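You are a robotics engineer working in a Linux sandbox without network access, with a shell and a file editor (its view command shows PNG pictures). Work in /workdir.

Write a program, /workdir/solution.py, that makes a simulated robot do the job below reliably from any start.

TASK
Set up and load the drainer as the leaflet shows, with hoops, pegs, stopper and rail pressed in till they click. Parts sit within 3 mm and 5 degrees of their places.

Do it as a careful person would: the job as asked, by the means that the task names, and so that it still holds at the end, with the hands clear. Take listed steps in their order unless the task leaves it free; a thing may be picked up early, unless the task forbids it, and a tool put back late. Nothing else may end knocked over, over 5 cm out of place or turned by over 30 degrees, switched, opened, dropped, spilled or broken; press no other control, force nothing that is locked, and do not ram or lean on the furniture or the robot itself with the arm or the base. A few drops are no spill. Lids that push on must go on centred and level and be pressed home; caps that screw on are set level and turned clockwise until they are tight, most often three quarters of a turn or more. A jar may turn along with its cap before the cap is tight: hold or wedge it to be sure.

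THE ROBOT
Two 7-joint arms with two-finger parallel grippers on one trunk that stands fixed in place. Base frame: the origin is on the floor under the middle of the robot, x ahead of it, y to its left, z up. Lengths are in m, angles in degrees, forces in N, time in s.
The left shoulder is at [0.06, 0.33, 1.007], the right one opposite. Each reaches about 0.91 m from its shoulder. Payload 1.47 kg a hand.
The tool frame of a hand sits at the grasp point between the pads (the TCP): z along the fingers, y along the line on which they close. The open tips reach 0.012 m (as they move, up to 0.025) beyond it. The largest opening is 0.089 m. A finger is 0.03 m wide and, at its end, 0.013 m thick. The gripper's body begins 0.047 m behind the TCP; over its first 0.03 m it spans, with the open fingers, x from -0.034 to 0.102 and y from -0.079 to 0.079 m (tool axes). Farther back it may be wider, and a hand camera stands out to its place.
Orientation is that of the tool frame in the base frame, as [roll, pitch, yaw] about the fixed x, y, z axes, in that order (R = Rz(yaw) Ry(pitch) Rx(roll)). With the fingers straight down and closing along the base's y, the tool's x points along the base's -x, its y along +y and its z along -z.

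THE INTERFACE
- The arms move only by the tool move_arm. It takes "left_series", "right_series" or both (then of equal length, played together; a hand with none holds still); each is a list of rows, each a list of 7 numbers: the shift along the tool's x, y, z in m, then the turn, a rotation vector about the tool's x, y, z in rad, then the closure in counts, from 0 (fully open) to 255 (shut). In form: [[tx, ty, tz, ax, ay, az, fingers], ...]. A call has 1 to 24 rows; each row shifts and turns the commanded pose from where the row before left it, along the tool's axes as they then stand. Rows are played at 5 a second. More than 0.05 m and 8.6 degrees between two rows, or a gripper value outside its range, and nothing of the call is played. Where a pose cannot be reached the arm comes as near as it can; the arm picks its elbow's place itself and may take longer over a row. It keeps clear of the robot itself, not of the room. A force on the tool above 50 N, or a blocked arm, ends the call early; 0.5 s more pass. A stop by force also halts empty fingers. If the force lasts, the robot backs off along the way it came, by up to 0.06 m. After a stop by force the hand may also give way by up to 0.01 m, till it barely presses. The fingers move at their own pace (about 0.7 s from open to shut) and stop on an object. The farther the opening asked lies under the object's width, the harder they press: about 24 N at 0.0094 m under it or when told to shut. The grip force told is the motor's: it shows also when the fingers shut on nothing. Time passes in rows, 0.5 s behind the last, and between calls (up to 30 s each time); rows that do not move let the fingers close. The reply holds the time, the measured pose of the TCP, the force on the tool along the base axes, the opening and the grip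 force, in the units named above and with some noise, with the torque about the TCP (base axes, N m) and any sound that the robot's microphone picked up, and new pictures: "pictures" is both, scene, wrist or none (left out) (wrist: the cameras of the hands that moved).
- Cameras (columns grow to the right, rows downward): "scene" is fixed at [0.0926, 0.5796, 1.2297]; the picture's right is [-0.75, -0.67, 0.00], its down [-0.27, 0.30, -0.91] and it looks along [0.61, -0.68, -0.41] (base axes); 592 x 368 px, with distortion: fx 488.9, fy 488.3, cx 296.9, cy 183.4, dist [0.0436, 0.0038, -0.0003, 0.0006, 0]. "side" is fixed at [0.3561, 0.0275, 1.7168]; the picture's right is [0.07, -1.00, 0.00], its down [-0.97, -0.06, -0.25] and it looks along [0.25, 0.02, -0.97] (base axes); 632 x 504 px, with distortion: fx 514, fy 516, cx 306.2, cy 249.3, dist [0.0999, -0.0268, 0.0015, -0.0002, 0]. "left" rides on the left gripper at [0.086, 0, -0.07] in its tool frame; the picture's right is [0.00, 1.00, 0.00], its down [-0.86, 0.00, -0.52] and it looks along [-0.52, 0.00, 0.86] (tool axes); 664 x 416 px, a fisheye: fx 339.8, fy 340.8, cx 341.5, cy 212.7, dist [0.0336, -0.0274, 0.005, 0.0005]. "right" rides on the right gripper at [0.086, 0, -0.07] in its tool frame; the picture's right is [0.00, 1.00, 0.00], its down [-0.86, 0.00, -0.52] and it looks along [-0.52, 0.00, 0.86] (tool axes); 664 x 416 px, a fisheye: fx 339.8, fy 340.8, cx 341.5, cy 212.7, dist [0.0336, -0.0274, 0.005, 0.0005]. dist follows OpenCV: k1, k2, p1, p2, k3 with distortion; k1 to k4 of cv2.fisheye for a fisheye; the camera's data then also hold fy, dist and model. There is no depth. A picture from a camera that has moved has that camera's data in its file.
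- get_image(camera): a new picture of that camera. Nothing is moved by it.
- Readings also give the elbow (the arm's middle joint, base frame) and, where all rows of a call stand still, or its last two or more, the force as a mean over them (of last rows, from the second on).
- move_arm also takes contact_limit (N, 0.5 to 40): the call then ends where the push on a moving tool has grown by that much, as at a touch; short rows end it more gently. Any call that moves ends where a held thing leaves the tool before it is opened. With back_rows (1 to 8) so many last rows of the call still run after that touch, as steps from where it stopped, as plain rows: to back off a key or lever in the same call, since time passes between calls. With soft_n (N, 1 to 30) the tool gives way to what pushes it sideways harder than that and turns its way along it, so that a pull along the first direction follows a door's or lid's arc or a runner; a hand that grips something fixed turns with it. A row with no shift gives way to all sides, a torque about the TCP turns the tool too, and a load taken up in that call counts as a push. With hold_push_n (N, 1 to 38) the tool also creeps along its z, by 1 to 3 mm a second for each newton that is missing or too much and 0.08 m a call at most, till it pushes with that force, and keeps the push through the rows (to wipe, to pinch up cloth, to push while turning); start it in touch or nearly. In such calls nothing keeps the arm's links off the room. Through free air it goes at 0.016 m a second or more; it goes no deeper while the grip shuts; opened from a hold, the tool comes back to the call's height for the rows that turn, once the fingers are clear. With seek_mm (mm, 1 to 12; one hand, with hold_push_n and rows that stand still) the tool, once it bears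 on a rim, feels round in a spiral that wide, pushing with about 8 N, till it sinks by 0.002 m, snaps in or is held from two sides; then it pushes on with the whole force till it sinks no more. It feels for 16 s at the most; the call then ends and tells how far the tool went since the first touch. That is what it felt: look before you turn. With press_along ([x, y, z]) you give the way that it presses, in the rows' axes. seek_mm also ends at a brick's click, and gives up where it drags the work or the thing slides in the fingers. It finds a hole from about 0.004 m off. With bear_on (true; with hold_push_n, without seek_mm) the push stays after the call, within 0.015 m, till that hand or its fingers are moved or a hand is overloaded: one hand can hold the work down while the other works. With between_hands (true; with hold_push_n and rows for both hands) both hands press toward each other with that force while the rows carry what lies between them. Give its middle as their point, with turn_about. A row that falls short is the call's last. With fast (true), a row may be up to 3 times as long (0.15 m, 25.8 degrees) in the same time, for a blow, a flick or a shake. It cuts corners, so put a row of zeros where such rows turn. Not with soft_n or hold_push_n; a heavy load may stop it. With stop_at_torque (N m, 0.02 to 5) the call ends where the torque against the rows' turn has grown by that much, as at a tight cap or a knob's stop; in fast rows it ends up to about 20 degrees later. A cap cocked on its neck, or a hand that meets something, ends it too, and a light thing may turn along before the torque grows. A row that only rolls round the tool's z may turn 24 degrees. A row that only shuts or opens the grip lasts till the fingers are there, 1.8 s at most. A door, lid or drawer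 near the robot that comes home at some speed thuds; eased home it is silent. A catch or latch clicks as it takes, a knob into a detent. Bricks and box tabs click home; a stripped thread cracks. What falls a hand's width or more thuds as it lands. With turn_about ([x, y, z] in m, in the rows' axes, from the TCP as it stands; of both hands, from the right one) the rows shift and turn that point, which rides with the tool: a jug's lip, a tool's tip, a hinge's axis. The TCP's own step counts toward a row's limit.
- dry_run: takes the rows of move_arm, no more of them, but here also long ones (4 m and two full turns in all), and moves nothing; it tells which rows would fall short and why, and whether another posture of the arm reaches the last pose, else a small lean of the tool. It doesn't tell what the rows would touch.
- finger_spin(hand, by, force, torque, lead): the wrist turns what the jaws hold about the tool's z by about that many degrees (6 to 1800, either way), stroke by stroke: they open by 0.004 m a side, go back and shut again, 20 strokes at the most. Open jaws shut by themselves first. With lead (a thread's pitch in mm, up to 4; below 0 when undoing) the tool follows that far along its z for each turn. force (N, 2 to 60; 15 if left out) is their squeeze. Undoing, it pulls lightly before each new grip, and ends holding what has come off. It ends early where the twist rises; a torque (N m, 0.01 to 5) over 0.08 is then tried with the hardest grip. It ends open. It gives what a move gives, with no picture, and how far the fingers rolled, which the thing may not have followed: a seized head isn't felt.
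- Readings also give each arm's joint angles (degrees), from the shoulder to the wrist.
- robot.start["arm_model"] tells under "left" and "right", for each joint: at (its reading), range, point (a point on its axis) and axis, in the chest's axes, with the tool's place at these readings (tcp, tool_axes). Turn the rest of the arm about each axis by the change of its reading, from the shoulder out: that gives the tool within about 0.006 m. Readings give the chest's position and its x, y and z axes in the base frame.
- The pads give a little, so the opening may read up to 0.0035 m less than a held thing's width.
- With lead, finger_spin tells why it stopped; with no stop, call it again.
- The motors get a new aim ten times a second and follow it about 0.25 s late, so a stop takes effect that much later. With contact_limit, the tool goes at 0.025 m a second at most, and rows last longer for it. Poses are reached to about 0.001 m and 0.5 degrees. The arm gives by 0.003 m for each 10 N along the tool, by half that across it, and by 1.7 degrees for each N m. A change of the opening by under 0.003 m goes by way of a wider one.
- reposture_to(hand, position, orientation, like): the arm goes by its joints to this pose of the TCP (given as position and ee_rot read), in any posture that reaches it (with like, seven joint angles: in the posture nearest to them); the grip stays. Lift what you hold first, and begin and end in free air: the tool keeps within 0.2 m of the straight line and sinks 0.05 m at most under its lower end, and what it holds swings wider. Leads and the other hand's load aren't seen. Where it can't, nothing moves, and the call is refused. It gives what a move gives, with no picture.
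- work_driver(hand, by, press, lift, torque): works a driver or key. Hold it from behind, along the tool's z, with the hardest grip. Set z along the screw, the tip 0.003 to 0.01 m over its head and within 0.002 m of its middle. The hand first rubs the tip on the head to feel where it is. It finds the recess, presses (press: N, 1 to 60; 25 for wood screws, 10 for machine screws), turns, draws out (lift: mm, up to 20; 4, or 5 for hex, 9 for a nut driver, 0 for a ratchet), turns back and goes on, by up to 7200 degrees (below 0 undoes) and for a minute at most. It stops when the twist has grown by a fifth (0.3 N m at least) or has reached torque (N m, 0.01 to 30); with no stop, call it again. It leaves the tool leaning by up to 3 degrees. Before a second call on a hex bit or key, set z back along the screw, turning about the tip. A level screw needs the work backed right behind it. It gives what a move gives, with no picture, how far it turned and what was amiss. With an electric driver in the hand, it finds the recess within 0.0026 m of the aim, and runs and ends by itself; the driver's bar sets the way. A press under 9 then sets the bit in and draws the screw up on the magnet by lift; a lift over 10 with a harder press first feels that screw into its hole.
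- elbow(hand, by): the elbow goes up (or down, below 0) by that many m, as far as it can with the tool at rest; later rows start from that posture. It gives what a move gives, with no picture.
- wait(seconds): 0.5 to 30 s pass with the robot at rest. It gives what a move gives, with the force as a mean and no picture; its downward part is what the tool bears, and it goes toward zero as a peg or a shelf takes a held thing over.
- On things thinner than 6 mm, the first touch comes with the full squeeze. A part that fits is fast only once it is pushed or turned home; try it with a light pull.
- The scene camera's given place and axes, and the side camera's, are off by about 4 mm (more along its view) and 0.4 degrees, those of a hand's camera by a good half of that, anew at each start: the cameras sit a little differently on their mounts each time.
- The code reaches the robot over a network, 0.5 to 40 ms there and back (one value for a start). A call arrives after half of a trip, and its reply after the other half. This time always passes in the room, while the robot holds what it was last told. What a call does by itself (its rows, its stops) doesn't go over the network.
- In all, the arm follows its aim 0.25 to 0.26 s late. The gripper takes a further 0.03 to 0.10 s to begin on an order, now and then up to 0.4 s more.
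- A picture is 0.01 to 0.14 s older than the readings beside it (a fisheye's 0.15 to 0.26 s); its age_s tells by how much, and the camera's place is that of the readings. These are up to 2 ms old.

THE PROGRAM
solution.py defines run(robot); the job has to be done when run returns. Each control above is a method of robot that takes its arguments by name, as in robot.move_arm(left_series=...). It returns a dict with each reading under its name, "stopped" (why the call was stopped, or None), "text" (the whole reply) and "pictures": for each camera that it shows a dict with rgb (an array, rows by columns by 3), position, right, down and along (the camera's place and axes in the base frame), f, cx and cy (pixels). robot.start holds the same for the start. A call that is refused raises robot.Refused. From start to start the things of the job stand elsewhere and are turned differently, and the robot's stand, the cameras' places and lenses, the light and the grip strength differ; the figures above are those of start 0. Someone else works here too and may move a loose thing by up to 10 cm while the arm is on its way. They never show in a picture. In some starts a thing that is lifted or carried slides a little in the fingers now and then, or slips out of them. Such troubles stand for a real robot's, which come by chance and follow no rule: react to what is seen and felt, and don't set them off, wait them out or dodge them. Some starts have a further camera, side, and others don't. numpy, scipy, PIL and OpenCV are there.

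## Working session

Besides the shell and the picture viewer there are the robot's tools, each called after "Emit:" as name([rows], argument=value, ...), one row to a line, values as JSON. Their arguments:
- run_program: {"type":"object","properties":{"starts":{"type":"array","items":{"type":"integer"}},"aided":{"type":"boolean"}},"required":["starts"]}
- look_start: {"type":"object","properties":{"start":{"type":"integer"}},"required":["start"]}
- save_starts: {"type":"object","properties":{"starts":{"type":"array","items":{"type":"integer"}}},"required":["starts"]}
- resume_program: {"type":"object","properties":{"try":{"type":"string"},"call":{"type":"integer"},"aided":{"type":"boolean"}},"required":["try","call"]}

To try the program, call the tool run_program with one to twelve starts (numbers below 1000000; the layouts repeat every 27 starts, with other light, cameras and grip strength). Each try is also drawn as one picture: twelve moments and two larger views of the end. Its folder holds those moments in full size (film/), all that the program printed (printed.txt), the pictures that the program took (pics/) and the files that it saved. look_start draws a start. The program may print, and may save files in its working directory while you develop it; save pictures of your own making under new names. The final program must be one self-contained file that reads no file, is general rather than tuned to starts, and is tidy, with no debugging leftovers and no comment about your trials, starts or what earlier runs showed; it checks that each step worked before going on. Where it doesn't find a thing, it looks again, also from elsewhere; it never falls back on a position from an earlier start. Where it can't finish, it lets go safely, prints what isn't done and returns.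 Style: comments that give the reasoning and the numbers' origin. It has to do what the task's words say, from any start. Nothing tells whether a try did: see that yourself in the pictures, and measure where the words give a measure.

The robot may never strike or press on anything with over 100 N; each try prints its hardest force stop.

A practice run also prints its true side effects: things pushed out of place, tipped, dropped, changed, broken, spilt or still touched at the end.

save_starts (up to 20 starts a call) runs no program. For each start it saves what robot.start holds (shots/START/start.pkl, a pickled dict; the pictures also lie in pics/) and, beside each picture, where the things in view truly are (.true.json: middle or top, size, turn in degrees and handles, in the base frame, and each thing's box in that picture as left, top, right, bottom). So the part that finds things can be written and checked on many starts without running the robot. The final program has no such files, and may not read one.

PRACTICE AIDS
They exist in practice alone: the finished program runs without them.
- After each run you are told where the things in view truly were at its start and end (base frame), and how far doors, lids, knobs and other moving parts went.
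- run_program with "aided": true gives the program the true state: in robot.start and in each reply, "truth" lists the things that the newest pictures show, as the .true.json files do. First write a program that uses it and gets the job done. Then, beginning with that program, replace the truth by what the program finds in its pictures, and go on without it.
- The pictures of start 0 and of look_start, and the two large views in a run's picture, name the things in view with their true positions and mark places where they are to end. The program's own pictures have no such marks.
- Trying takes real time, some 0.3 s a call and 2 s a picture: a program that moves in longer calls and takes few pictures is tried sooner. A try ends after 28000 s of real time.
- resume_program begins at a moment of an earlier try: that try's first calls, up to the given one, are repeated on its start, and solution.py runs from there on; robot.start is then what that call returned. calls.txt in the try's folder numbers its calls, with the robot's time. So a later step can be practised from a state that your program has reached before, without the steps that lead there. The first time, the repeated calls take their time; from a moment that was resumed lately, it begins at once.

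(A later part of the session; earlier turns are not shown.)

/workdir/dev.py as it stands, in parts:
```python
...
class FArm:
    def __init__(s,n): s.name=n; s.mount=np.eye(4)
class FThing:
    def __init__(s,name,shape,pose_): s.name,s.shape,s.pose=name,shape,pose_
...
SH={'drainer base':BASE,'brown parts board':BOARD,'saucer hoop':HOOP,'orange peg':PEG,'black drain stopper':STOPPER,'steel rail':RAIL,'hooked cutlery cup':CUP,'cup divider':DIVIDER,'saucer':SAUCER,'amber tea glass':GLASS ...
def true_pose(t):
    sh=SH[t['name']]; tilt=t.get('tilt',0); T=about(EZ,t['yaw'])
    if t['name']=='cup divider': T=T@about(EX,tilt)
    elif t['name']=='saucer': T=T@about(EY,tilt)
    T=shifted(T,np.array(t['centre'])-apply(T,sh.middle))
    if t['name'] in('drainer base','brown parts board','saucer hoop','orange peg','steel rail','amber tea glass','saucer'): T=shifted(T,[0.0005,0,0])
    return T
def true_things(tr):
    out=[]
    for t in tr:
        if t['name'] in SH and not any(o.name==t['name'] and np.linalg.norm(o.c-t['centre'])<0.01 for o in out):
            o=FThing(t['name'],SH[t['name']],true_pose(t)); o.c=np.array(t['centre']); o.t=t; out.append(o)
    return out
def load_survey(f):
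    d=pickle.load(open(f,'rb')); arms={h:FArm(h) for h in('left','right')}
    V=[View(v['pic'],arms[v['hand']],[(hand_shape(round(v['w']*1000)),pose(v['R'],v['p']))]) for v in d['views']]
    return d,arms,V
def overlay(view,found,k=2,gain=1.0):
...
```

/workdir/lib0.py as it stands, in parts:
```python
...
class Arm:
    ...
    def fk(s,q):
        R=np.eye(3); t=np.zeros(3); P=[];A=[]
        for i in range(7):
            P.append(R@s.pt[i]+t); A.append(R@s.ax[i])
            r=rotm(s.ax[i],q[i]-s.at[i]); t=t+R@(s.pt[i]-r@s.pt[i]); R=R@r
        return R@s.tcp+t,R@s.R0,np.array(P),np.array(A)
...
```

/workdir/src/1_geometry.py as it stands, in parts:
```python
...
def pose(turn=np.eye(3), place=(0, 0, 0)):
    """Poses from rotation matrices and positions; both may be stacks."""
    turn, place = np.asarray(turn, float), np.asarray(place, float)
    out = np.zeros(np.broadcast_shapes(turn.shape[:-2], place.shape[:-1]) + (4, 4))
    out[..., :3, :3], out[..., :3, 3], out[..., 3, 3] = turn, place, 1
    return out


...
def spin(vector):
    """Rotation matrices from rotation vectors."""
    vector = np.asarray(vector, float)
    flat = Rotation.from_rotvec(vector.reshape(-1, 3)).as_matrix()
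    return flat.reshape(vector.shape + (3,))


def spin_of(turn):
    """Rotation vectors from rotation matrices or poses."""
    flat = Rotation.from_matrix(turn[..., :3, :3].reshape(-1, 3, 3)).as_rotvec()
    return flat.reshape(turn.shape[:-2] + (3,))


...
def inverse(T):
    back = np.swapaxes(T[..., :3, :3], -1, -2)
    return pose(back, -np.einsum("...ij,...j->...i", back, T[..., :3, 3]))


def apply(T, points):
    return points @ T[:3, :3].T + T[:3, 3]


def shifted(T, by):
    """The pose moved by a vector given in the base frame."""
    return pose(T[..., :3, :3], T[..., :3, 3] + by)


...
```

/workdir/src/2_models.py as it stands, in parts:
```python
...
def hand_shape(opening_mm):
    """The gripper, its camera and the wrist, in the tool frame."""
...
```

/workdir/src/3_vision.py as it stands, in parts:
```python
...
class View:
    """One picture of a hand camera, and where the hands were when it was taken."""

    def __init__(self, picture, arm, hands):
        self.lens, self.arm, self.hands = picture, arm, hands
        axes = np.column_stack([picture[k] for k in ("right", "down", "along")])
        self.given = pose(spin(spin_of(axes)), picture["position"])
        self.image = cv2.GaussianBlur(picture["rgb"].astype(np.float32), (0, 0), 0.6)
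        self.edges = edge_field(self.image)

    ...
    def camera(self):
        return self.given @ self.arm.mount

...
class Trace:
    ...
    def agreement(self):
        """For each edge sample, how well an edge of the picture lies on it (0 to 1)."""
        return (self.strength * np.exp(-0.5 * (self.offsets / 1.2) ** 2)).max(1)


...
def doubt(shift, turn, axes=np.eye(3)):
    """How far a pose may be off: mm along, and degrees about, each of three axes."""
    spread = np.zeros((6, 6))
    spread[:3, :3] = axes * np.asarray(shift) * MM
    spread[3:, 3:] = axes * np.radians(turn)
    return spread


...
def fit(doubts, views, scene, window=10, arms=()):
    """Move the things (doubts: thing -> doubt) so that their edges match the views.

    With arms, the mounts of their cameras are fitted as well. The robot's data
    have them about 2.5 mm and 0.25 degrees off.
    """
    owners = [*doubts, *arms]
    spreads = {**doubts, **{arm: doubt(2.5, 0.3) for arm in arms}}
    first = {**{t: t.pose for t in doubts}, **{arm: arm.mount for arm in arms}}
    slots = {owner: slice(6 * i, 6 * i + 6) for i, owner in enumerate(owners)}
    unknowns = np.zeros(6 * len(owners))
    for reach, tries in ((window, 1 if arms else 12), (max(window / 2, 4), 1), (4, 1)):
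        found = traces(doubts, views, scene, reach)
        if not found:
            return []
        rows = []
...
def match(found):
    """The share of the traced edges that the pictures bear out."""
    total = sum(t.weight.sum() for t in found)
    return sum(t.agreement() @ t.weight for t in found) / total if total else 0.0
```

View /workdir/v/a.png

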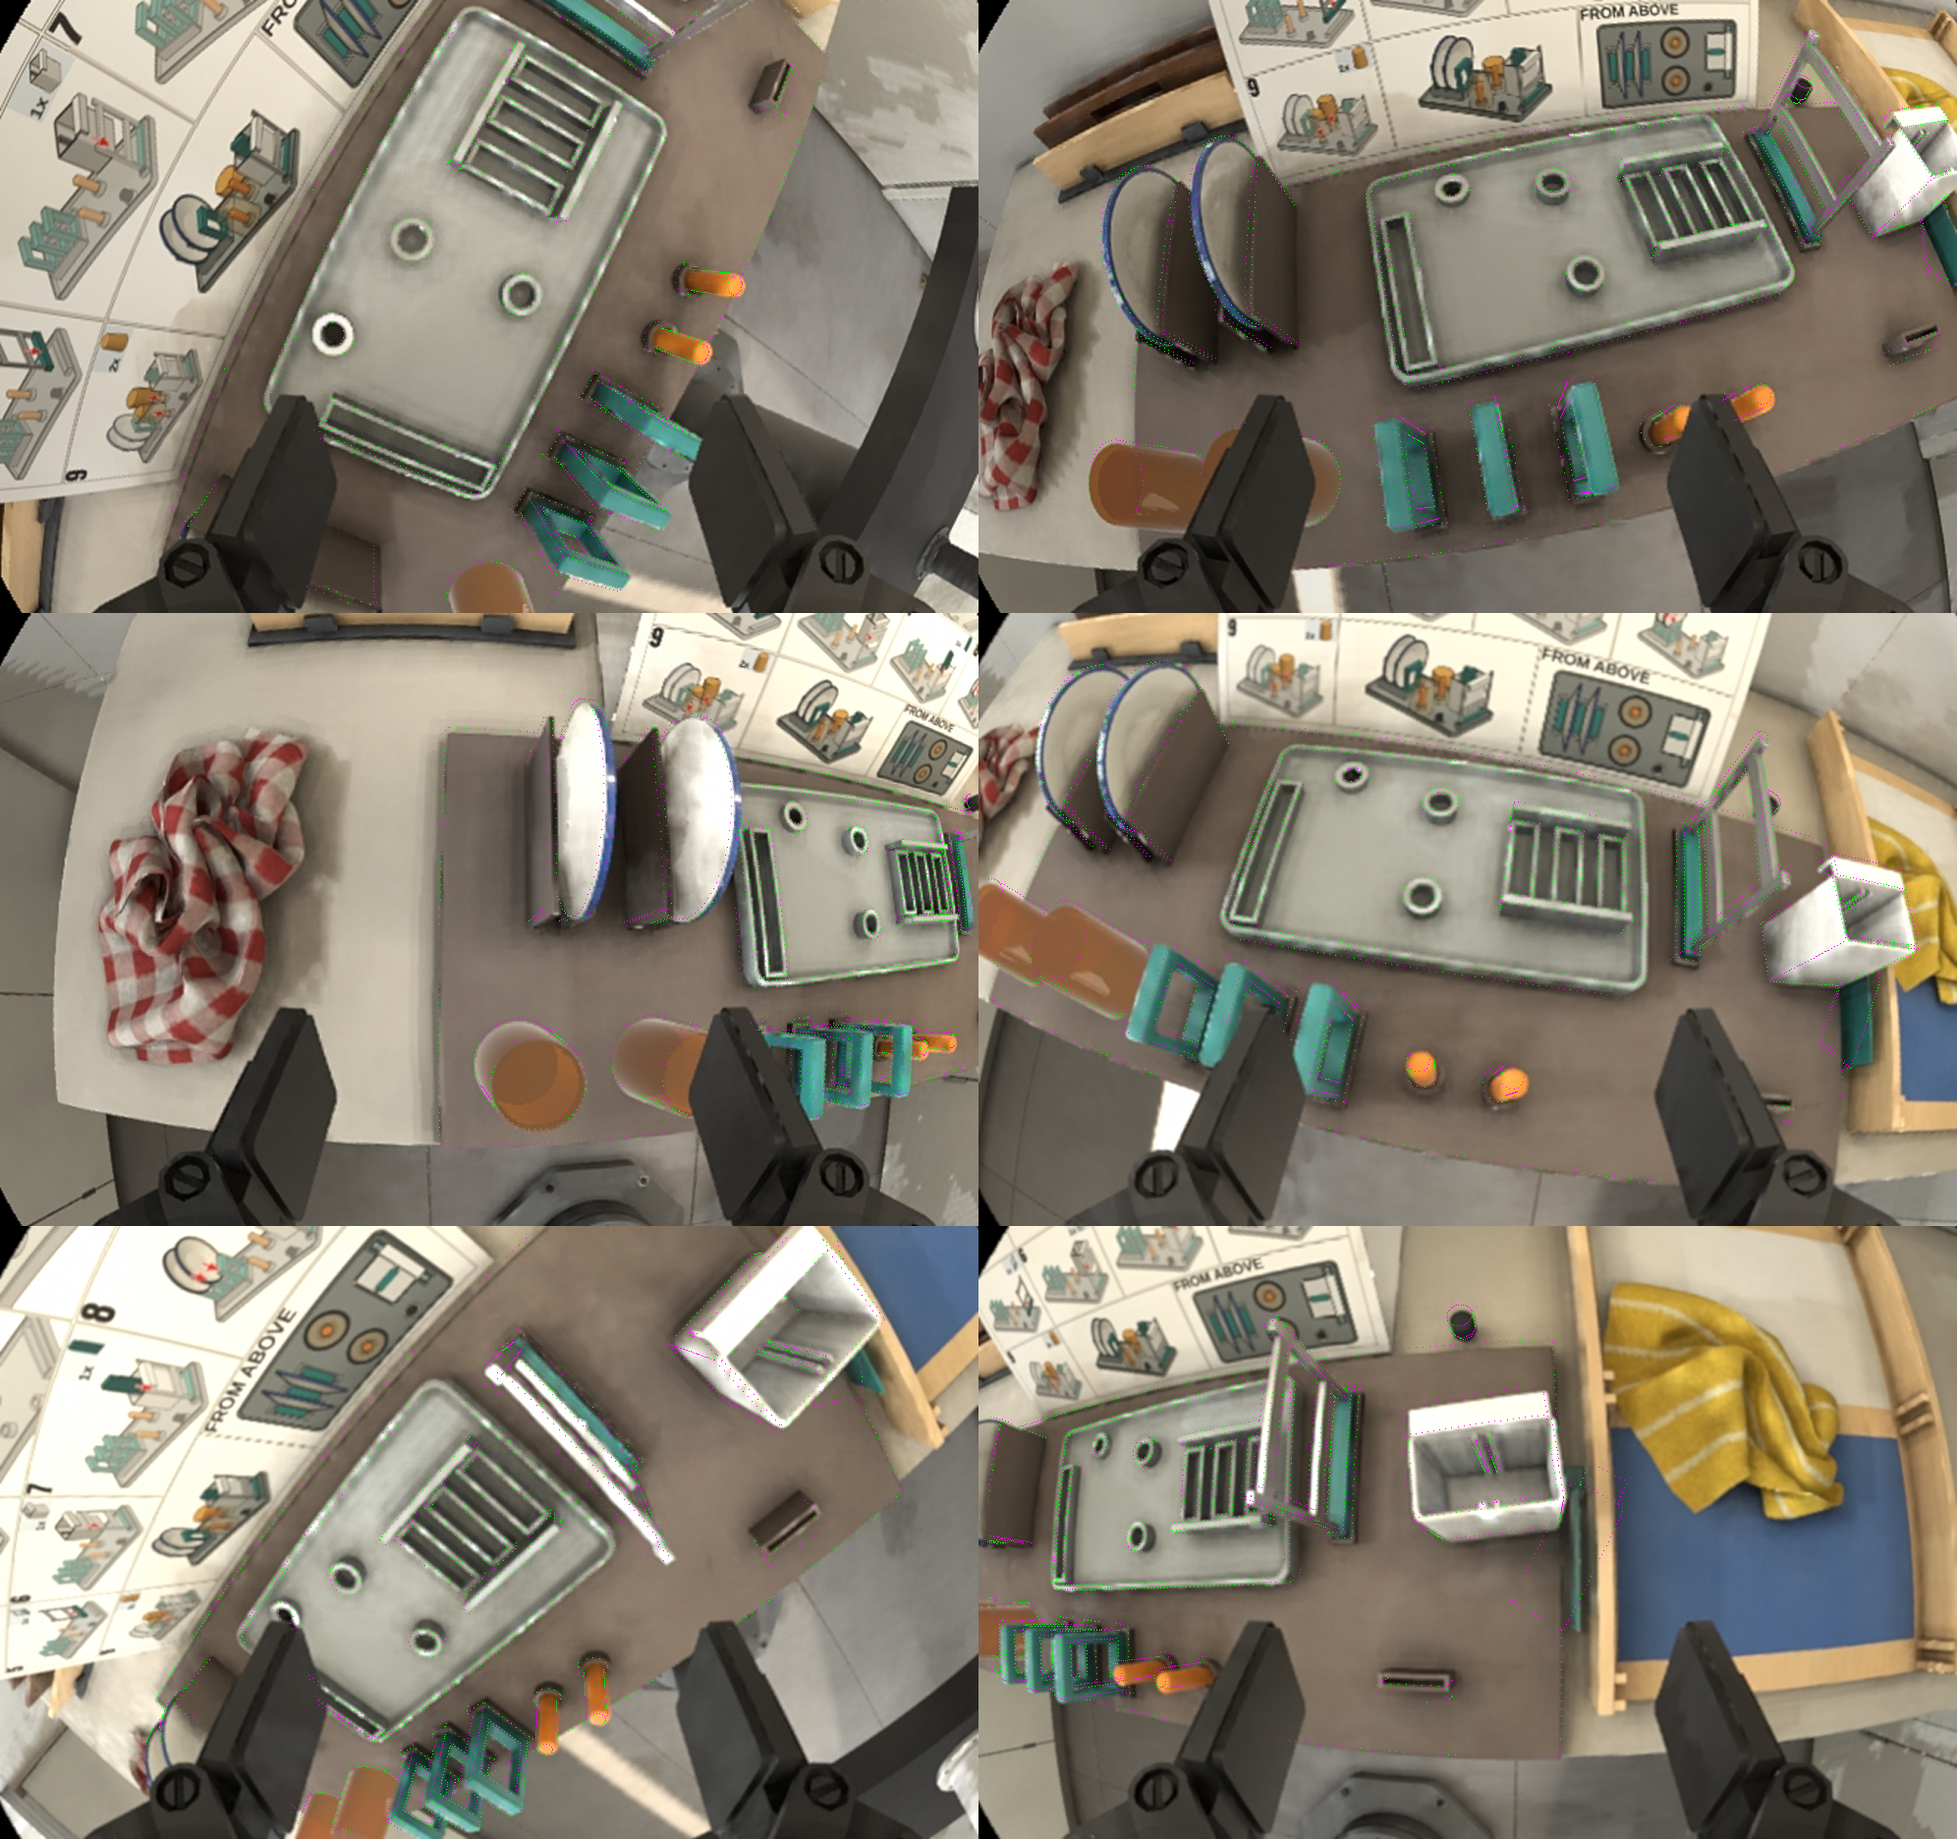

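```bash
cd /workdir; cat > t2.py <<'EOF'
from dev import *
np.set_printoptions(precision=2,suppress=True,linewidth=200)
for f in [f'runs/009_start{s}/survey.pkl' for s in (31,38,35)]:
    d,arms,V=load_survey(f); S=true_things(d['truth']); S=[t for t in S if t.shape in (BASE,HOOP,PEG,GLASS,RAIL,BOARD,STOPPER)]
    print(f)
    for v,dv in zip(V,d['views']):
        h=v.arm.name; v.arm=FArm(h)
        for w in (14,6): F=fit({t:doubt(0.01,0.01) for t in S if t.shape is not BOARD},[v],S,w,[v.arm])
        a=v.arm; nom=inverse(pose(dv['R'],dv['p']))@v.given
        print(h,'%.2f'%match(F),np.r_[a.mount[:3,3]*1000,np.degrees(spin_of(a.mount))],'img shift mm@0.3',np.array([a.mount[0,3]+0.3*spin_of(a.mount)[1],a.mount[1,3]-0.3*spin_of(a.mount)[0]])*1000,'nom',nom[:3,3]*1000,np.degrees(spin_of(nom)))
EOF
python3 t2.py
```

```text
runs/009_start31/survey.pkl
left 0.72 [-2.66  3.56 -0.35 -0.01  0.24  0.13] img shift mm@0.3 [-1.4   3.62] nom [ 87.1   0.9 -69.8] [-24.38 -24.46  87.6 ]
right 0.70 [ 0.46  2.1   1.95 -0.15 -0.07 -0.19] img shift mm@0.3 [0.08 2.9 ] nom [ 87.16  -0.65 -69.7 ] [-24.33 -24.42  87.59]
left 0.87 [-1.98 -1.1  -1.03 -0.17 -0.11  0.11] img shift mm@0.3 [-2.57 -0.2 ] nom [ 83.94   0.73 -70.09] [-24.36 -24.36  87.63]
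left 0.83 [-0.05 -4.74  0.34 -0.7  -0.19  0.26] img shift mm@0.3 [-1.04 -1.05] nom [ 84.13  -0.44 -71.27] [-24.47 -24.33  87.59]
left 0.77 [ 2.44 -1.32 -1.2  -0.27 -0.26  0.06] img shift mm@0.3 [1.09 0.1 ] nom [ 85.22  -1.94 -70.28] [-24.47 -24.34  87.64]
left 0.71 [ 0.1  -2.66 -0.37 -0.35 -0.1   0.1 ] img shift mm@0.3 [-0.44 -0.81] nom [ 83.94  -0.83 -71.1 ] [-24.42 -24.32  87.58]
right 0.85 [ 1.5  -0.5   0.2   0.01 -0.34 -0.24] img shift mm@0.3 [-0.3  -0.56] nom [ 84.22  -0.56 -69.43] [-24.46 -24.44  87.67]
right 0.79 [ 0.52 -2.99  1.5  -0.34 -0.42 -0.08] img shift mm@0.3 [-1.67 -1.23] nom [ 84.04   0.28 -71.1 ] [-24.45 -24.42  87.53]
right 0.78 [-1.58  0.72  0.06  0.02 -0.26 -0.27] img shift mm@0.3 [-2.95  0.63] nom [ 84.91   1.39 -69.38] [-24.39 -24.4   87.63]
right 0.78 [-1.06 -2.25  0.12 -0.24 -0.18 -0.2 ] img shift mm@0.3 [-1.99 -0.97] nom [ 83.91   0.9  -70.06] [-24.45 -24.37  87.58]
runs/009_start38/survey.pkl
left 0.75 [-2.79  3.49  3.19 -0.1  -0.08 -0.04] img shift mm@0.3 [-3.23  4.01] nom [ 87.5  -0.2 -69.8] [-24.35 -24.37  87.64]
right 0.69 [ 2.92  2.65 -0.91 -0.21  0.14 -0.18] img shift mm@0.3 [3.67 3.75] nom [ 86.9  -1.2 -69. ] [-24.36 -24.41  87.63]
left 0.87 [-3.42  0.09  1.37  0.09 -0.43 -0.05] img shift mm@0.3 [-5.69 -0.37] nom [ 84.16   1.47 -69.79] [-24.49 -24.37  87.63]
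left 0.83 [-2.01 -3.49  2.94 -0.38 -0.38 -0.02] img shift mm@0.3 [-4.01 -1.5 ] nom [ 84.07   0.31 -71.45] [-24.44 -24.41  87.59]
left 0.79 [ 1.11 -0.84  0.62  0.01 -0.42 -0.05] img shift mm@0.3 [-1.06 -0.89] nom [ 84.16  -1.45 -69.71] [-24.42 -24.53  87.64]
left 0.80 [-0.32 -3.04  1.48 -0.25 -0.57 -0.11] img shift mm@0.3 [-3.33 -1.73] nom [ 83.73  -0.06 -71.03] [-24.48 -24.45  87.56]
right 0.84 [ 1.41 -1.05  0.69  0.01  0.35 -0.11] img shift mm@0.3 [ 3.24 -1.1 ] nom [ 83.63  -0.1  -69.88] [-24.44 -24.46  87.7 ]
right 0.79 [-0.24 -3.49  1.46 -0.38  0.28 -0.12] img shift mm@0.3 [ 1.21 -1.49] nom [ 83.85   0.97 -70.79] [-24.49 -24.39  87.64]
right 0.76 [-2.51  2.71  0.07  0.33  0.42 -0.17] img shift mm@0.3 [-0.31  0.97] nom [ 85.79   2.11 -69.4 ] [-24.45 -24.36  87.62]
right 0.76 [-0.46 -2.96  0.59 -0.15  0.31 -0.15] img shift mm@0.3 [ 1.17 -2.19] nom [ 84.4    1.54 -70.24] [-24.53 -24.42  87.65]
runs/009_start35/survey.pkl
left 0.75 [-1.72  3.76  0.28  0.19  0.16  0.22] img shift mm@0.3 [-0.87  2.76] nom [ 83.7  -0.  -69.5] [-24.47 -24.34  87.58]
right 0.75 [-0.98  1.4   3.06  0.26  0.08 -0.01] img shift mm@0.3 [-0.58  0.02] nom [ 84.88   1.6  -69.05] [-24.42 -24.32  87.63]
left 0.88 [ 1.27  4.25  2.87  0.16 -0.03  0.35] img shift mm@0.3 [1.11 3.43] nom [ 86.48  -1.83 -69.7 ] [-24.43 -24.54  87.54]
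left 0.84 [ 0.61  1.94  1.54 -0.42 -0.01  0.41] img shift mm@0.3 [0.56 4.16] nom [ 86.38  -0.75 -68.48] [-24.39 -24.42  87.63]
left 0.77 [-0.75  3.8   2.22 -0.16 -0.01  0.25] img shift mm@0.3 [-0.81  4.61] nom [ 87.02   1.12 -69.42] [-24.29 -24.41  87.56]
left 0.73 [ 1.56  3.84 -0.22 -0.04 -0.32  0.32] img shift mm@0.3 [-0.09  4.08] nom [ 87.08  -0.39 -68.65] [-24.28 -24.45  87.58]
right 0.87 [ 1.87  1.35  3.46 -0.   -0.04  0.08] img shift mm@0.3 [1.66 1.36] nom [ 86.96   0.45 -68.53] [-24.29 -24.42  87.56]
right 0.81 [ 3.   -1.85  3.19 -0.32  0.    0.12] img shift mm@0.3 [ 3.   -0.17] nom [ 85.72  -1.21 -68.71] [-24.35 -24.51  87.59]
right 0.80 [ 2.67 -0.3   2.56  0.18 -0.03  0.01] img shift mm@0.3 [ 2.49 -1.25] nom [ 85.12  -1.49 -68.84] [-24.4  -24.5   87.59]
right 0.80 [ 2.25 -1.06  2.   -0.15  0.25  0.07] img shift mm@0.3 [ 3.56 -0.28] nom [ 85.53  -1.14 -68.68] [-24.38 -24.44  87.64]
```

```bash
cd /workdir; cat > t3.py <<'EOF'
from dev import *
from lib0 import Arm as A0
np.set_printoptions(precision=2,suppress=True,linewidth=220)
for f in sorted(glob.glob('runs/009*/survey.pkl'))[:6]:
    d,arms,V=load_survey(f); print(f[9:16],d['start']['chest position'],d['start']['chest axes'])
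    for h in ('left','right'):
        o=np.array([v.given[:3,3]-dv['p']-dv['R']@[0.086,0,-0.07] for v,dv in zip(V,d['views']) if dv['hand']==h])*1000
        print('  ',h,*o)
        a=A0(d['start'],h); o=np.array([a.fk(np.radians(dv['q']))[0]-dv['p'] for dv in d['views'] if dv['hand']==h])*1000; print('      fk',*o)
EOF
python3 t3.py
```

```text
start28 [0.0, -0.0, 1.0071] [[1.0, 0.0, 0.0], [0.0, 1.0, 0.0], [0.0, 0.0, 1.0]]
   left [ 1.5  1.3 -0.3] [ 1.09  1.88 -0.46] [ 0.75  1.94 -0.63] [ 1.07  1.34 -0.27] [ 0.78  1.57 -0.6 ]
      fk [-0.22 -0.1   0.13] [0.1  0.49 0.55] [ 0.27 -0.01  0.75] [ 0.33 -0.34  0.18] [ 0.13 -0.25  0.3 ]
   right [ 0.12  1.65 -0.35] [-0.43  1.25 -0.94] [-0.5   1.73 -1.36] [-0.64  1.9  -0.66] [-0.97  1.55 -1.08]
      fk [-0.08 -0.48 -0.05] [ 0.18 -0.02  0.05] [ 0.35 -0.57  0.14] [0.04 0.17 0.14] [ 0.09 -0.5   0.14]
start31 [-0.0001, 0.0001, 1.0069] [[1.0, 0.0, 0.0], [0.0, 1.0, 0.0], [0.0, 0.0, 1.0]]
   left [-1.1  0.9 -0.2] [-1.73  1.22 -0.56] [-2.03  0.85 -0.68] [-1.95  0.82  0.01] [-2.3   0.77 -0.51]
      fk [-0.12 -0.16  0.16] [-0.06 -0.18 -0.19] [0.22 0.67 0.03] [-0.15  0.61  0.27] [0.12 0.71 0.29]
   right [-1.16 -0.65 -0.3 ] [-1.41 -0.8  -1.08] [-1.97 -0.69 -0.86] [-1.65 -0.21 -0.85] [-1.68 -0.74 -1.35]
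      fk [-0.24 -0.15  0.12] [-0.26  0.48 -0.29] [ 0.27 -0.23  0.31] [ 0.15 -0.13  0.53] [0.31 0.85 0.15]
start33 [-0.0001, 0.0001, 1.007] [[1.0, 0.0, 0.0], [0.0, 1.0, 0.0], [0.0, 0.0, 1.0]]
   left [ 1.62 -0.   -0.15] [ 1.38  0.88 -0.42] [ 0.92  0.48 -0.69] [ 0.87  0.57 -0.21] [ 0.84  0.4  -0.48]
      fk [-0.23 -0.56  0.01] [-0.01 -0.29 -0.23] [-0.04  0.05 -0.24] [-0.39  0.13  0.17] [0.3  0.18 0.25]
   right [ 0.9  1.2 -0.6] [ 0.24  0.81 -0.8 ] [-0.1   1.11 -0.76] [ 0.33  1.28 -0.4 ] [-0.14  1.18 -0.58]
      fk [0.12 0.06 0.07] [-0.16  0.83  0.59] [-0.2   0.47  0.11] [-0.07 -0.33 -0.16] [-0.06  0.36  0.05]
start35 [-0.0001, 0.0, 1.007] [[1.0, 0.0, 0.0], [0.0, 1.0, 0.0], [0.0, 0.0, 1.0]]
   left [ 2.3  0.  -0.5] [ 1.81  0.39 -0.49] [ 1.55  0.53 -0.57] [ 1.57 -0.06 -0.37] [ 1.69  0.34 -0.43]
      fk [ 0.27 -0.4   0.24] [-0.23 -0.48  0.72] [0.26 0.53 0.16] [ 0.06 -0.11  0.71] [0.06 0.63 0.48]
   right [ 1.12  1.6  -0.95] [ 0.93  1.16 -1.03] [ 0.64  1.27 -1.09] [ 0.59  1.67 -1.09] [ 0.45  1.3  -1.17]
      fk [-0.38  0.32  0.01] [ 0.33 -0.21  0.47] [-0.15  0.44  0.44] [-0.26  0.21 -0.99] [-0.14 -0.17  0.07]
start36 [-0.0001, -0.0, 1.0072] [[1.0, 0.0, 0.0], [0.0, 1.0, 0.0], [0.0, 0.0, 1.0]]
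   left [-0.6  0.9  0. ] [-1.12  1.52 -0.4 ] [-1.65  1.07 -0.48] [-1.33  1.09 -0.15] [-1.26  1.15 -0.55]
      fk [-0.2   0.13 -0.05] [-0.23  0.42  0.2 ] [-0.19  0.39  0.02] [ 0.23  0.01 -0.04] [0.01 0.79 0.  ]
   right [-1.08 -0.05 -0.45] [-1.37 -0.36 -0.55] [-1.75 -0.   -1.14] [-1.47  0.61 -0.43] [-1.8  -0.03 -1.  ]
      fk [-0.31  0.03  0.01] [0.11 0.1  0.87] [ 0.03  0.21 -0.01] [-0.02  1.33  0.63] [0.02 0.05 0.22]
start37 [-0.0, -0.0001, 1.0071] [[1.0, 0.0, 0.0], [0.0, 1.0, 0.0], [0.0, 0.0, 1.0]]
   left [ 0.5  1.6 -0.2] [ 0.17  2.16 -0.43] [-0.22  1.81 -0.65] [0.18 1.38 0.13] [-0.38  1.94 -0.45]
      fk [ 0.03 -0.17  0.69] [-0.11 -0.15 -0.39] [-0.47 -0.26 -0.4 ] [-0.21 -0.03  0.45] [-0.24 -0.05 -0.05]
   right [-0.5  0.9 -0.5] [-0.91  0.52 -0.66] [-1.11  0.76 -0.76] [-1.25  1.47 -0.56] [-1.44  1.2  -0.42]
      fk [-0.09  0.32  0.82] [-0.03  0.49  0.86] [ 0.32 -0.51  0.71] [-0.04  0.28 -0.12] [ 0.36 -0.51  0.81]
```

```bash
cd /workdir; cat > t4.py <<'EOF'
from dev import *
np.set_printoptions(precision=2,suppress=True,linewidth=200)
NOM=pose(np.array([[0,1,0],[-0.8557,0,-0.5175],[-0.5175,0,0.8557]]).T,[0.086,0,-0.07]); NOM=pose(spin(spin_of(NOM)),NOM[:3,3])
for f in sorted(glob.glob('runs/009*/survey.pkl'))[:8]:
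  for mode in 'ABC':
    d,arms,V=load_survey(f); S=true_things(d['truth']); base=[t for t in S if t.shape is BASE][0]; T0=base.pose
    for v,dv in zip(V,d['views']):
        G=pose(dv['R'],dv['p'])@NOM
        if mode=='B': v.given=G
        if mode=='C': v.given=pose(v.given[:3,:3],dv['p']+v.given[:3,:3]@NOM[:3,:3].T@NOM[:3,3])
    for w in (12,5): F=fit({base:doubt((3,3,3),(0.3,0.3,1))},V,S,w,list(arms.values()))
    # per view residual shift
    sh=[]
    for t in F:
        k=np.argmax(t.strength*np.exp(-0.5*(t.offsets/1.2)**2),1); o=t.offsets[np.arange(len(k)),k]; w=t.agreement()*t.weight
        sh.append(np.linalg.lstsq(t.normal*np.sqrt(w)[:,None],o*np.sqrt(w),rcond=None)[0])
    print(f[9:16],mode,'%.3f'%match(F),'shift rms %.2f'%np.sqrt(np.mean(np.square(sh))),(base.pose-T0)[:3,3]*1000,np.degrees(spin_of(base.pose@inverse(T0))),*[np.r_[a.mount[:3,3]*1000,np.degrees(spin_of(a.mount))] for a in arms.values()])
EOF
python3 t4.py
```

```text
start28 A 0.857 shift rms 0.16 [-0.7   2.01 -0.57] [ 0.05  0.08 -0.05] [ 1.84 -0.35 -1.65 -0.23  0.33  0.1 ] [ 3.42 -0.9   6.83 -0.19  0.03 -0.04]
start28 B 0.849 shift rms 0.07 [-0.39 -0.01  1.01] [-0.12 -0.05  0.01] [ 1.65 -1.76 -3.44 -0.4   0.28 -0.17] [ 2.92  0.56  6.27  0.    0.15 -0.04]
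start28 C 0.850 shift rms 0.06 [-0.45  0.24  0.74] [-0.03  0.03  0.07] [ 1.58 -1.82 -3.33 -0.45  0.29 -0.16] [ 3.09 -0.19  6.52 -0.16  0.1  -0.09]
start31 A 0.823 shift rms 0.20 [-2.01 -0.45 -0.49] [0.   0.37 0.03] [-0.85 -2.53 -0.53 -0.6   0.06  0.22] [-0.99  0.21  1.22 -0.14 -0.1  -0.26]
start31 B 0.837 shift rms 0.08 [-0.59 -0.13  0.86] [-0.02  0.22  0.  ] [-1.73 -0.89 -0.97 -0.45  0.14  0.15] [-1.34  1.16  0.98 -0.06 -0.01 -0.14]
start31 C 0.838 shift rms 0.06 [-0.54 -0.4   0.73] [-0.04  0.25 -0.03] [-1.63 -1.04 -0.68 -0.48  0.12  0.15] [-1.06  0.88  1.02 -0.1  -0.02 -0.15]
start33 A 0.845 shift rms 0.12 [0.42 0.73 0.03] [ 0.07  0.13 -0.03] [ 0.7  -2.35  1.93 -0.2   0.23 -0.09] [ 1.97 -0.4  -2.47 -0.14  0.14 -0.05]
start33 B 0.852 shift rms 0.08 [-0.5   0.07  0.53] [-0.02  0.19  0.09] [-0.42 -2.58  1.77 -0.25  0.41 -0.05] [ 1.07 -0.02 -2.31 -0.12  0.2  -0.11]
start33 C 0.853 shift rms 0.06 [-0.51  0.07  0.67] [-0.03  0.2   0.07] [-0.48 -2.92  1.58 -0.32  0.41 -0.11] [ 1.23  0.06 -2.42 -0.14  0.17 -0.19]
start35 A 0.855 shift rms 0.14 [ 0.31  1.7  -0.67] [ 0.02  0.02 -0.  ] [-0.35  6.46  4.1   0.37 -0.    0.26] [ 0.31 -0.37  4.28  0.03  0.18  0.09]
start35 B 0.853 shift rms 0.12 [-0.62  0.06  0.85] [-0.09  0.09  0.06] [ 0.04  3.68  2.08  0.01 -0.04  0.17] [-0.07  0.37  3.82  0.11  0.21  0.05]
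start35 C 0.856 shift rms 0.10 [-0.64  0.42  0.62] [0.01 0.11 0.08] [-0.06  3.49  2.14 -0.05 -0.03  0.2 ] [-0.06  0.25  4.01  0.09  0.23 -0.  ]
start36 A 0.817 shift rms 0.16 [-1.56  0.57 -0.25] [ 0.13  0.25 -0.06] [ 3.38  1.81  3.15 -0.35 -0.12  0.39] [ 3.   -0.37 -3.6  -0.11 -0.22 -0.07]
start36 B 0.818 shift rms 0.11 [-0.55 -0.21  0.8 ] [0.03 0.21 0.01] [ 2.89  2.38  2.51 -0.32 -0.09  0.31] [ 1.87  0.75 -3.84  0.01  0.02 -0.05]
start36 C 0.819 shift rms 0.08 [-0.46 -0.09  0.84] [ 0.08  0.18 -0.01] [ 2.93  2.26  2.51 -0.36 -0.1   0.27] [ 1.81  0.71 -3.77 -0.03  0.03 -0.06]
start37 A 0.848 shift rms 0.13 [-0.74  1.43 -0.18] [-0.02  0.38  0.02] [ 2.4  -4.21 -1.32 -0.12  0.02 -0.29] [-0.87 -1.79 -2.66 -0.44  0.08  0.06]
start37 B 0.850 shift rms 0.09 [-0.59  0.16  0.79] [0.02 0.21 0.07] [ 2.09 -3.76 -1.92 -0.08  0.06 -0.2 ] [-0.73  1.19 -1.85 -0.08  0.04  0.03]
start37 C 0.851 shift rms 0.07 [-0.8   0.01  0.51] [-0.04  0.31  0.09] [ 2.18 -3.86 -1.62 -0.13  0.03 -0.3 ] [-0.79  0.93 -1.78 -0.14  0.06 -0.05]
start38 A 0.813 shift rms 0.25 [-2.5  -0.94 -0.48] [ 0.06  0.5  -0.19] [-1.32 -2.22  1.94 -0.46 -0.3   0.03] [ 1.04  0.11  1.41 -0.2   0.16 -0.04]
start38 B 0.844 shift rms 0.08 [-0.5  -0.08  0.45] [ 0.04  0.25 -0.22] [-1.18  0.13  1.94 -0.2  -0.4   0.01] [ 0.99  0.16  1.39 -0.21  0.28  0.18]
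start38 C 0.842 shift rms 0.09 [-0.74 -0.21  0.56] [ 0.03  0.35 -0.24] [-1.19 -0.15  1.79 -0.27 -0.38 -0.03] [ 1.5   0.22  1.28 -0.22  0.18  0.11]
start39 A 0.811 shift rms 0.16 [-1.46 -0.77  0.2 ] [-0.03  0.35  0.04] [-3.42 -2.41  0.64 -0.4   0.11  0.04] [ 0.43 -3.43  3.02 -0.22  0.05 -0.08]
start39 B 0.822 shift rms 0.07 [-0.58 -0.06  1.02] [-0.    0.26 -0.05] [-1.67 -0.77  0.48 -0.24 -0.2   0.06] [ 1.21 -2.79  2.83 -0.16 -0.01  0.09]
start39 C 0.821 shift rms 0.08 [-0.55 -0.04  1.  ] [ 0.01  0.3  -0.05] [-2.31 -1.    0.51 -0.29 -0.1   0.03] [ 1.02 -3.01  2.78 -0.21  0.    0.06]
```

```bash
cd /workdir; python3 - <<'EOF'
p='/workdir/src/3_vision.py'; s=open(p).read()
s=s.replace('''    def __init__(self, picture, arm, hands):
        self.lens, self.arm, self.hands = picture, arm, hands
        axes = np.column_stack([picture[k] for k in ("right", "down", "along")])
        self.given = pose(spin(spin_of(axes)), picture["position"])
''','''    def __init__(self, picture, arm, hands):
        self.lens, self.arm, self.hands, self.tool = picture, arm, hands, arm.pose
''').replace("return self.given @ self.arm.mount","return self.tool @ self.arm.mount").replace("doubt(2.5, 0.3)","doubt(3.5, 0.3)").replace("about 2.5 mm and 0.25 degrees","about 3 mm and 0.25 degrees")
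open(p,'w').write(s)
p='/workdir/dev.py'; s=open(p).read()
s=s.replace("""    V=[View(v['pic'],arms[v['hand']],[(hand_shape(round(v['w']*1000)),pose(v['R'],v['p']))]) for v in d['views']]
""","""    V=[]
    for i,v in enumerate(d['views']):
        a=arms[v['hand']]; a.pose=pose(v['R'],v['p']); c=v['pic']
        if i<2: a.mount=inverse(a.pose)@pose(spin(spin_of(np.column_stack([c[k] for k in('right','down','along')]))),c['position'])
        V.append(View(c,a,[(hand_shape(round(v['w']*1000)),a.pose)]))
""").replace("    if t['name'] in('drainer base','brown parts board','saucer hoop','orange peg','steel rail','amber tea glass','saucer'): T=shifted(T,[0.0005,0,0])\n","")
s+='''
def edge_stats(data,shape,round_=False):
    """data: list of traces of that shape. Displacement of each edge line, in the part's frame (mm)."""
    from collections import defaultdict
    G=defaultdict(list)
    for t in data:
        k=np.argmax(t.strength*np.exp(-0.5*(t.offsets/1.5)**2),1); i=np.arange(len(k)); o=t.offsets[i,k]; w=(t.strength*np.exp(-0.5*(t.offsets/2.0)**2))[i,k]
        sl=t.slope@t.T[:3,:3]*MM
        for c,oo,ww,s_,tw in zip(t.chosen,o,w,sl,t.weight):
            p=shape.points[c]*1000; a=shape.along[c]
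            if round_:
                r=np.hypot(*p[:2]); key=('side',round(p[2]/20)*20) if shape.smooth[c] else ('r%.1f'%r if 0 else 'r%d'%round(r),'z%.1f'%p[2]); J=[s_[:2]@p[:2]/r,s_[2]]
            else:
                ax=np.argmax(np.abs(a))
                if abs(a[ax])<0.999: continue
                oth=[j for j in range(3) if j!=ax]; key=tuple('%s%.1f'%('xyz'[j],p[j]) for j in oth); J=s_[oth]
            G[key].append((*J,oo,ww,tw))
    for key in sorted(G,key=str):
        A=np.array(G[key]); w=A[:,3]*A[:,4]
        if A[:,4].sum()<15: continue
        H=(A[:,:2].T*w)@A[:,:2]+np.eye(2)*0.02*w.sum(); x=np.linalg.solve(H,(A[:,:2].T*w)@A[:,2])
        print('   ',key,'n %d seen %.2f'%(A[:,4].sum(),w.sum()/A[:,4].sum()),x.round(2),'sd',np.sqrt(np.diag(np.linalg.inv(H))*w.sum()).round(1))
'''
open(p,'w').write(s)
EOF
cat > t5.py <<'EOF'
from dev import *
np.set_printoptions(precision=2,suppress=True,linewidth=200)
from collections import defaultdict
E=defaultdict(list); D=defaultdict(list)
for f in sorted(glob.glob('runs/009*/survey.pkl')):
    d,arms,V=load_survey(f); S=true_things(d['truth']); base=[t for t in S if t.shape is BASE][0]
    for t in S: t.T0=t.pose
    for w in (12,5): F=fit({base:doubt((3,3,3),(0.3,0.3,1))},V,S,w,list(arms.values()))
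    for t in S:
        if 'start38' in f and t.shape is DIVIDER: continue
        F=fit({t:doubt(2,1.5)},V[2:],S,6)
        E[t.name].append(np.r_[(t.middle-apply(t.T0,t.shape.middle))*1000,np.degrees(spin_of(t.pose@inverse(t.T0))),match(F)])
        for x in F: x.T=t.pose; x.view=None; x.thing=None
        D[t.name]+=F
for k,e in E.items(): e=np.array(e); print('%-22s'%k,e.mean(0),'sd',e.std(0),'min match %.2f'%e[:,-1].min())
for k in sys.argv[1:]:
    n=[n for n in D if n.endswith(k)][0]; print(n); edge_stats(D[n],SH[n],k in('peg','stopper','glass','saucer'))
EOF
python3 t5.py hoop peg stopper glass saucer rail cup divider
```

```text
drainer base           [ 0.01 -0.07  0.75 -0.03  0.17 -0.01  0.86] sd [0.12 0.14 0.19 0.05 0.11 0.08 0.01] min match 0.84
hooked cutlery cup     [-0.26  0.23 -0.54  0.02  0.83  0.13  0.71] sd [0.58 0.82 0.47 0.7  2.92 0.16 0.05] min match 0.59
cup divider            [-0.1  -0.27  0.61 -0.37 -0.41  0.04  0.81] sd [0.43 0.49 0.62 1.46 1.21 0.4  0.04] min match 0.73
saucer                 [-0.04 -0.78  0.63  0.05  0.21  0.08  0.8 ] sd [0.3  0.35 0.53 0.29 0.2  0.13 0.02] min match 0.76
amber tea glass        [-0.16 -0.11 -0.38  0.14 -0.33 -0.1   0.7 ] sd [0.23 0.23 0.57 0.63 0.32 0.21 0.03] min match 0.63
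saucer hoop            [-0.15  0.    0.39  0.23  0.05 -0.16  0.74] sd [0.15 0.25 0.21 0.3  0.22 0.23 0.02] min match 0.71
orange peg             [-0.02 -0.24 -0.05 -0.04  0.5  -0.03  0.79] sd [0.21 0.23 0.27 0.29 0.32 0.06 0.02] min match 0.74
black drain stopper    [-0.17 -0.12 -0.12 -0.14  0.12  0.01  0.79] sd [0.27 0.25 0.46 0.25 0.36 0.01 0.04] min match 0.73
steel rail             [-0.24 -0.27  1.72  0.08 -0.14  0.3   0.7 ] sd [0.36 0.38 0.38 0.32 0.22 0.09 0.01] min match 0.69
brown parts board      [-0.56 -0.76 -0.15  0.07 -0.52  0.    0.67] sd [0.25 0.7  0.22 0.1  0.16 0.06 0.02] min match 0.64
saucer hoop
    ('x-6.0', 'y-18.0') n 197 seen 0.78 [ 0.09 -0.31] sd [1.5 1.4]
    ('x-6.0', 'y-25.0') n 156 seen 0.82 [0.47 0.25] sd [1.7 1.6]
    ('x-6.0', 'y18.0') n 151 seen 0.80 [0.34 0.32] sd [1.5 1.3]
    ('x-6.0', 'y25.0') n 487 seen 0.88 [ 0.22 -0.22] sd [1.4 1.4]
    ('x-6.0', 'z16.0') n 234 seen 0.82 [-0.08  1.58] sd [1.1 2.2]
    ('x-6.0', 'z68.0') n 180 seen 0.90 [-0.1   0.62] sd [1.4 2.6]
    ('x-6.0', 'z78.0') n 665 seen 0.85 [ 0.21 -0.26] sd [0.9 1.8]
    ('x6.0', 'y-18.0') n 247 seen 0.86 [-0.14 -0.23] sd [1.3 1.4]
    ('x6.0', 'y-25.0') n 239 seen 0.75 [-0.44  0.38] sd [1.6 1.4]
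    ('x6.0', 'y18.0') n 234 seen 0.79 [-0.14  0.49] sd [1.3 1.4]
    ('x6.0', 'y25.0') n 551 seen 0.81 [-0.07 -0.3 ] sd [1.4 1.3]
    ('x6.0', 'z16.0') n 285 seen 0.89 [0.18 1.46] sd [1.1 2.6]
    ('x6.0', 'z68.0') n 287 seen 0.89 [0.05 0.62] sd [1.2 2.5]
    ('x6.0', 'z78.0') n 672 seen 0.84 [-0.23 -0.33] sd [0.9 1.8]
    ('y-25.0', 'z78.0') n 120 seen 0.85 [-0.07 -1.28] sd [1.  2.3]
    ('y25.0', 'z78.0') n 162 seen 0.74 [-0.3  -0.65] sd [0.9 1.9]
orange peg
    ('r5', 'z58.0') n 262 seen 0.80 [ 0.83 -0.21] sd [1.  1.8]
    ('side', 0) n 17 seen 0.89 [0.02 0.  ] sd [1.  7.1]
    ('side', 20) n 167 seen 0.90 [-0.17 -0.  ] sd [1.  7.1]
    ('side', 40) n 186 seen 0.95 [-0.02 -0.  ] sd [1.  7.1]
    ('side', 60) n 72 seen 0.96 [0.09 0.51] sd [1.  3.7]
black drain stopper
    ('r6', 'z0.0') n 19 seen 0.82 [-0.44  1.2 ] sd [2.2 3.8]
    ('r9', 'z24.0') n 120 seen 0.87 [-0.29 -0.26] sd [1.1 2.3]
    ('r9', 'z8.0') n 54 seen 0.86 [-0.4  -0.65] sd [1.5 3.4]
    ('side', 20) n 35 seen 0.95 [-0.17  0.  ] sd [1.1 7.1]
amber tea glass
    ('r24', 'z72.0') n 786 seen 0.70 [-0.36 -0.07] sd [0.9 1.8]
    ('r28', 'z0.0') n 242 seen 0.86 [0.3  1.11] sd [1.6 3.6]
    ('side', 0) n 66 seen 0.92 [0.5  0.03] sd [1.1 7.1]
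    ('side', 20) n 145 seen 0.91 [0.51 0.03] sd [1.1 7.1]
    ('side', 40) n 157 seen 0.88 [0.26 0.01] sd [1.  7.1]
    ('side', 60) n 145 seen 0.87 [-0.22 -0.01] sd [1.  7.1]
    ('side', 80) n 16 seen 0.83 [-0.35 -0.02] sd [0.9 7.1]
saucer
    ('r60', 'z14.0') n 1068 seen 0.86 [ 0.   -0.03] sd [1.2 0.9]
    ('r60', 'z9.5') n 1085 seen 0.92 [0.07 0.08] sd [1.3 0.9]
    ('side', 0) n 149 seen 0.94 [-0.33 -0.22] sd [2.4 1. ]
    ('side', 20) n 48 seen 0.84 [ 0.05 -0.  ] sd [0.8 7.1]
steel rail
    ('x-3.0', 'y-42.0') n 121 seen 0.73 [ 0.3  -0.22] sd [1.4 1.1]
    ('x-3.0', 'y-48.0') n 181 seen 0.68 [ 0.51 -0.37] sd [1.4 1. ]
    ('x-3.0', 'y42.0') n 121 seen 0.65 [0.36 0.27] sd [1.5 1.3]
    ('x-3.0', 'y48.0') n 149 seen 0.77 [0.71 0.71] sd [2.  1.5]
    ('x-3.0', 'z100.0') n 150 seen 0.89 [ 0.15 -0.27] sd [1.4 2.3]
    ('x-3.0', 'z110.0') n 262 seen 0.82 [ 0.43 -0.17] sd [0.8 1.5]
    ('x-3.0', 'z120.0') n 36 seen 0.53 [ 0.09 -0.33] sd [0.8 1.5]
    ('x-3.0', 'z40.0') n 160 seen 0.79 [ 0.25 -0.33] sd [1.8 3.1]
    ('x-3.0', 'z50.0') n 241 seen 0.91 [ 0.64 -0.15] sd [1. 2.]
    ('x-6.0', 'z14.0') n 239 seen 0.95 [-0.2   0.22] sd [1.4 2.4]
    ('x3.0', 'y-42.0') n 72 seen 0.65 [-0.1  -0.48] sd [1.1 1. ]
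    ('x3.0', 'y-48.0') n 152 seen 0.72 [-0.37 -0.18] sd [1.5 1.3]
    ('x3.0', 'y42.0') n 109 seen 0.79 [-0.52  0.45] sd [1.3 1.3]
    ('x3.0', 'y48.0') n 80 seen 0.72 [-0.56  0.74] sd [1.6 1.3]
    ('x3.0', 'z100.0') n 111 seen 0.73 [0.22 0.38] sd [1.2 2.9]
    ('x3.0', 'z110.0') n 256 seen 0.81 [-0.42 -0.09] sd [0.8 1.5]
    ('x3.0', 'z120.0') n 36 seen 0.60 [-0.05 -0.99] sd [0.8 1.5]
    ('x3.0', 'z40.0') n 90 seen 0.53 [-0.48 -0.75] sd [1.4 3.9]
    ('x3.0', 'z50.0') n 228 seen 0.87 [-0.76  0.05] sd [1. 2.]
    ('x6.0', 'z14.0') n 223 seen 0.96 [0.09 0.46] sd [1.2 2.2]
    ('y-42.0', 'z120.0') n 17 seen 0.48 [ 0.06 -1.25] sd [0.7 1.5]
    ('y-48.0', 'z120.0') n 17 seen 0.50 [-0.38 -1.  ] sd [0.7 1.5]
    ('y-50.0', 'z14.0') n 26 seen 0.73 [-0.14  0.15] sd [1.  2.9]
    ('y42.0', 'z120.0') n 16 seen 0.52 [ 0.01 -0.42] sd [0.8 1.7]
    ('y48.0', 'z120.0') n 16 seen 0.46 [ 0.62 -1.21] sd [0.9 1.8]
    ('y50.0', 'z14.0') n 19 seen 0.80 [ 0.24 -0.56] sd [1.2 3.1]
hooked cutlery cup
    ('x-23.0', 'y-2.3') n 34 seen 0.82 [0.19 0.21] sd [1.3 1.1]
    ('x-23.0', 'y-4.8') n 32 seen 0.78 [-0.05 -0.42] sd [1.2 1.1]
    ('x-23.0', 'y2.3') n 33 seen 0.87 [-0.09 -0.32] sd [1.3 1.1]
    ('x-23.0', 'y4.8') n 35 seen 0.78 [0.03 0.47] sd [1.3 1.1]
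    ('x-26.0', 'z85.0') n 139 seen 0.83 [ 0.13 -0.07] sd [0.9 1.9]
    ('x-28.5', 'y-37.0') n 110 seen 0.71 [0.22 0.57] sd [1.4 1.5]
    ('x-28.5', 'y37.0') n 120 seen 0.86 [ 0.1  -0.61] sd [1.6 1.4]
    ('x-28.5', 'z85.0') n 144 seen 0.91 [-0.26 -0.16] sd [1.  1.9]
    ('x10.0', 'y-2.3') n 19 seen 0.73 [0.11 0.41] sd [1.2 1.2]
    ('x10.0', 'y-4.8') n 19 seen 0.80 [ 0.13 -0.38] sd [1.1 1.2]
    ('x10.0', 'y2.3') n 18 seen 0.83 [ 0.05 -0.13] sd [1.2 1.2]
    ('x10.0', 'y4.8') n 21 seen 0.72 [-0.15  0.55] sd [1.1 1.3]
    ('x13.0', 'z87.5') n 159 seen 0.79 [0.87 0.18] sd [0.9 1.8]
    ('x15.5', 'y-37.0') n 149 seen 0.75 [-0.2   0.31] sd [1.6 1.3]
    ('x15.5', 'y37.0') n 132 seen 0.70 [-0.17 -0.14] sd [1.9 1.2]
    ('x15.5', 'z0.0') n 51 seen 0.80 [0.33 0.88] sd [2.  3.3]
    ('x28.5', 'y-35.0') n 15 seen 0.77 [-0.38  0.1 ] sd [1.2 1.2]
    ('x28.5', 'z72.0') n 106 seen 0.86 [-0.25  0.44] sd [1.3 2.5]
    ('x28.5', 'z87.5') n 169 seen 0.90 [-0.23  0.21] sd [0.9 1.8]
    ('y-34.5', 'z85.0') n 77 seen 0.87 [ 0.35 -0.12] sd [0.8 1.8]
    ('y-35.0', 'z87.5') n 32 seen 0.87 [-0.16  0.13] sd [0.8 1.8]
    ('y-37.0', 'z0.0') n 20 seen 0.72 [ 0.28 -0.21] sd [1.5 3.5]
    ('y-37.0', 'z85.0') n 89 seen 0.88 [ 0.1  -0.31] sd [0.9 1.9]
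    ('y34.5', 'z85.0') n 78 seen 0.87 [-0.3  -0.11] sd [0.8 1.8]
    ('y35.0', 'z87.5') n 32 seen 0.89 [ 0.11 -0.17] sd [0.8 1.9]
    ('y37.0', 'z85.0') n 90 seen 0.87 [-0.   -0.47] sd [0.9 1.9]
cup divider
    ('x-13.0', 'y6.0') n 28 seen 0.81 [-0.74 -0.49] sd [1.1 2.2]
    ('x-18.5', 'y-1.5') n 89 seen 0.87 [0.18 0.61] sd [1.9 3.5]
    ('x-18.5', 'y1.5') n 165 seen 0.96 [-0.05 -0.26] sd [1.2 2.3]
    ('x13.0', 'y6.0') n 29 seen 0.88 [ 0.66 -0.21] sd [1.2 2.2]
    ('x18.5', 'y-1.5') n 73 seen 0.89 [-0.25  0.3 ] sd [1.4 3.2]
    ('x18.5', 'y1.5') n 157 seen 0.95 [ 0.02 -0.07] sd [1.2 2.3]
    ('y-1.5', 'z0.0') n 37 seen 0.87 [0.49 0.43] sd [3.8 1.9]
    ('y-6.0', 'z99.0') n 19 seen 0.76 [ 0.33 -0.49] sd [3.3 1.5]
    ('y1.5', 'z0.0') n 64 seen 0.94 [-0.63  0.16] sd [2.3 1.2]
    ('y1.5', 'z84.0') n 17 seen 0.75 [ 0.07 -0.86] sd [2.3 1.2]
    ('y6.0', 'z84.0') n 50 seen 0.79 [-0.61  0.03] sd [2.3 1.2]
    ('y6.0', 'z99.0') n 42 seen 0.96 [-0.41 -0.09] sd [2.3 1.1]
```

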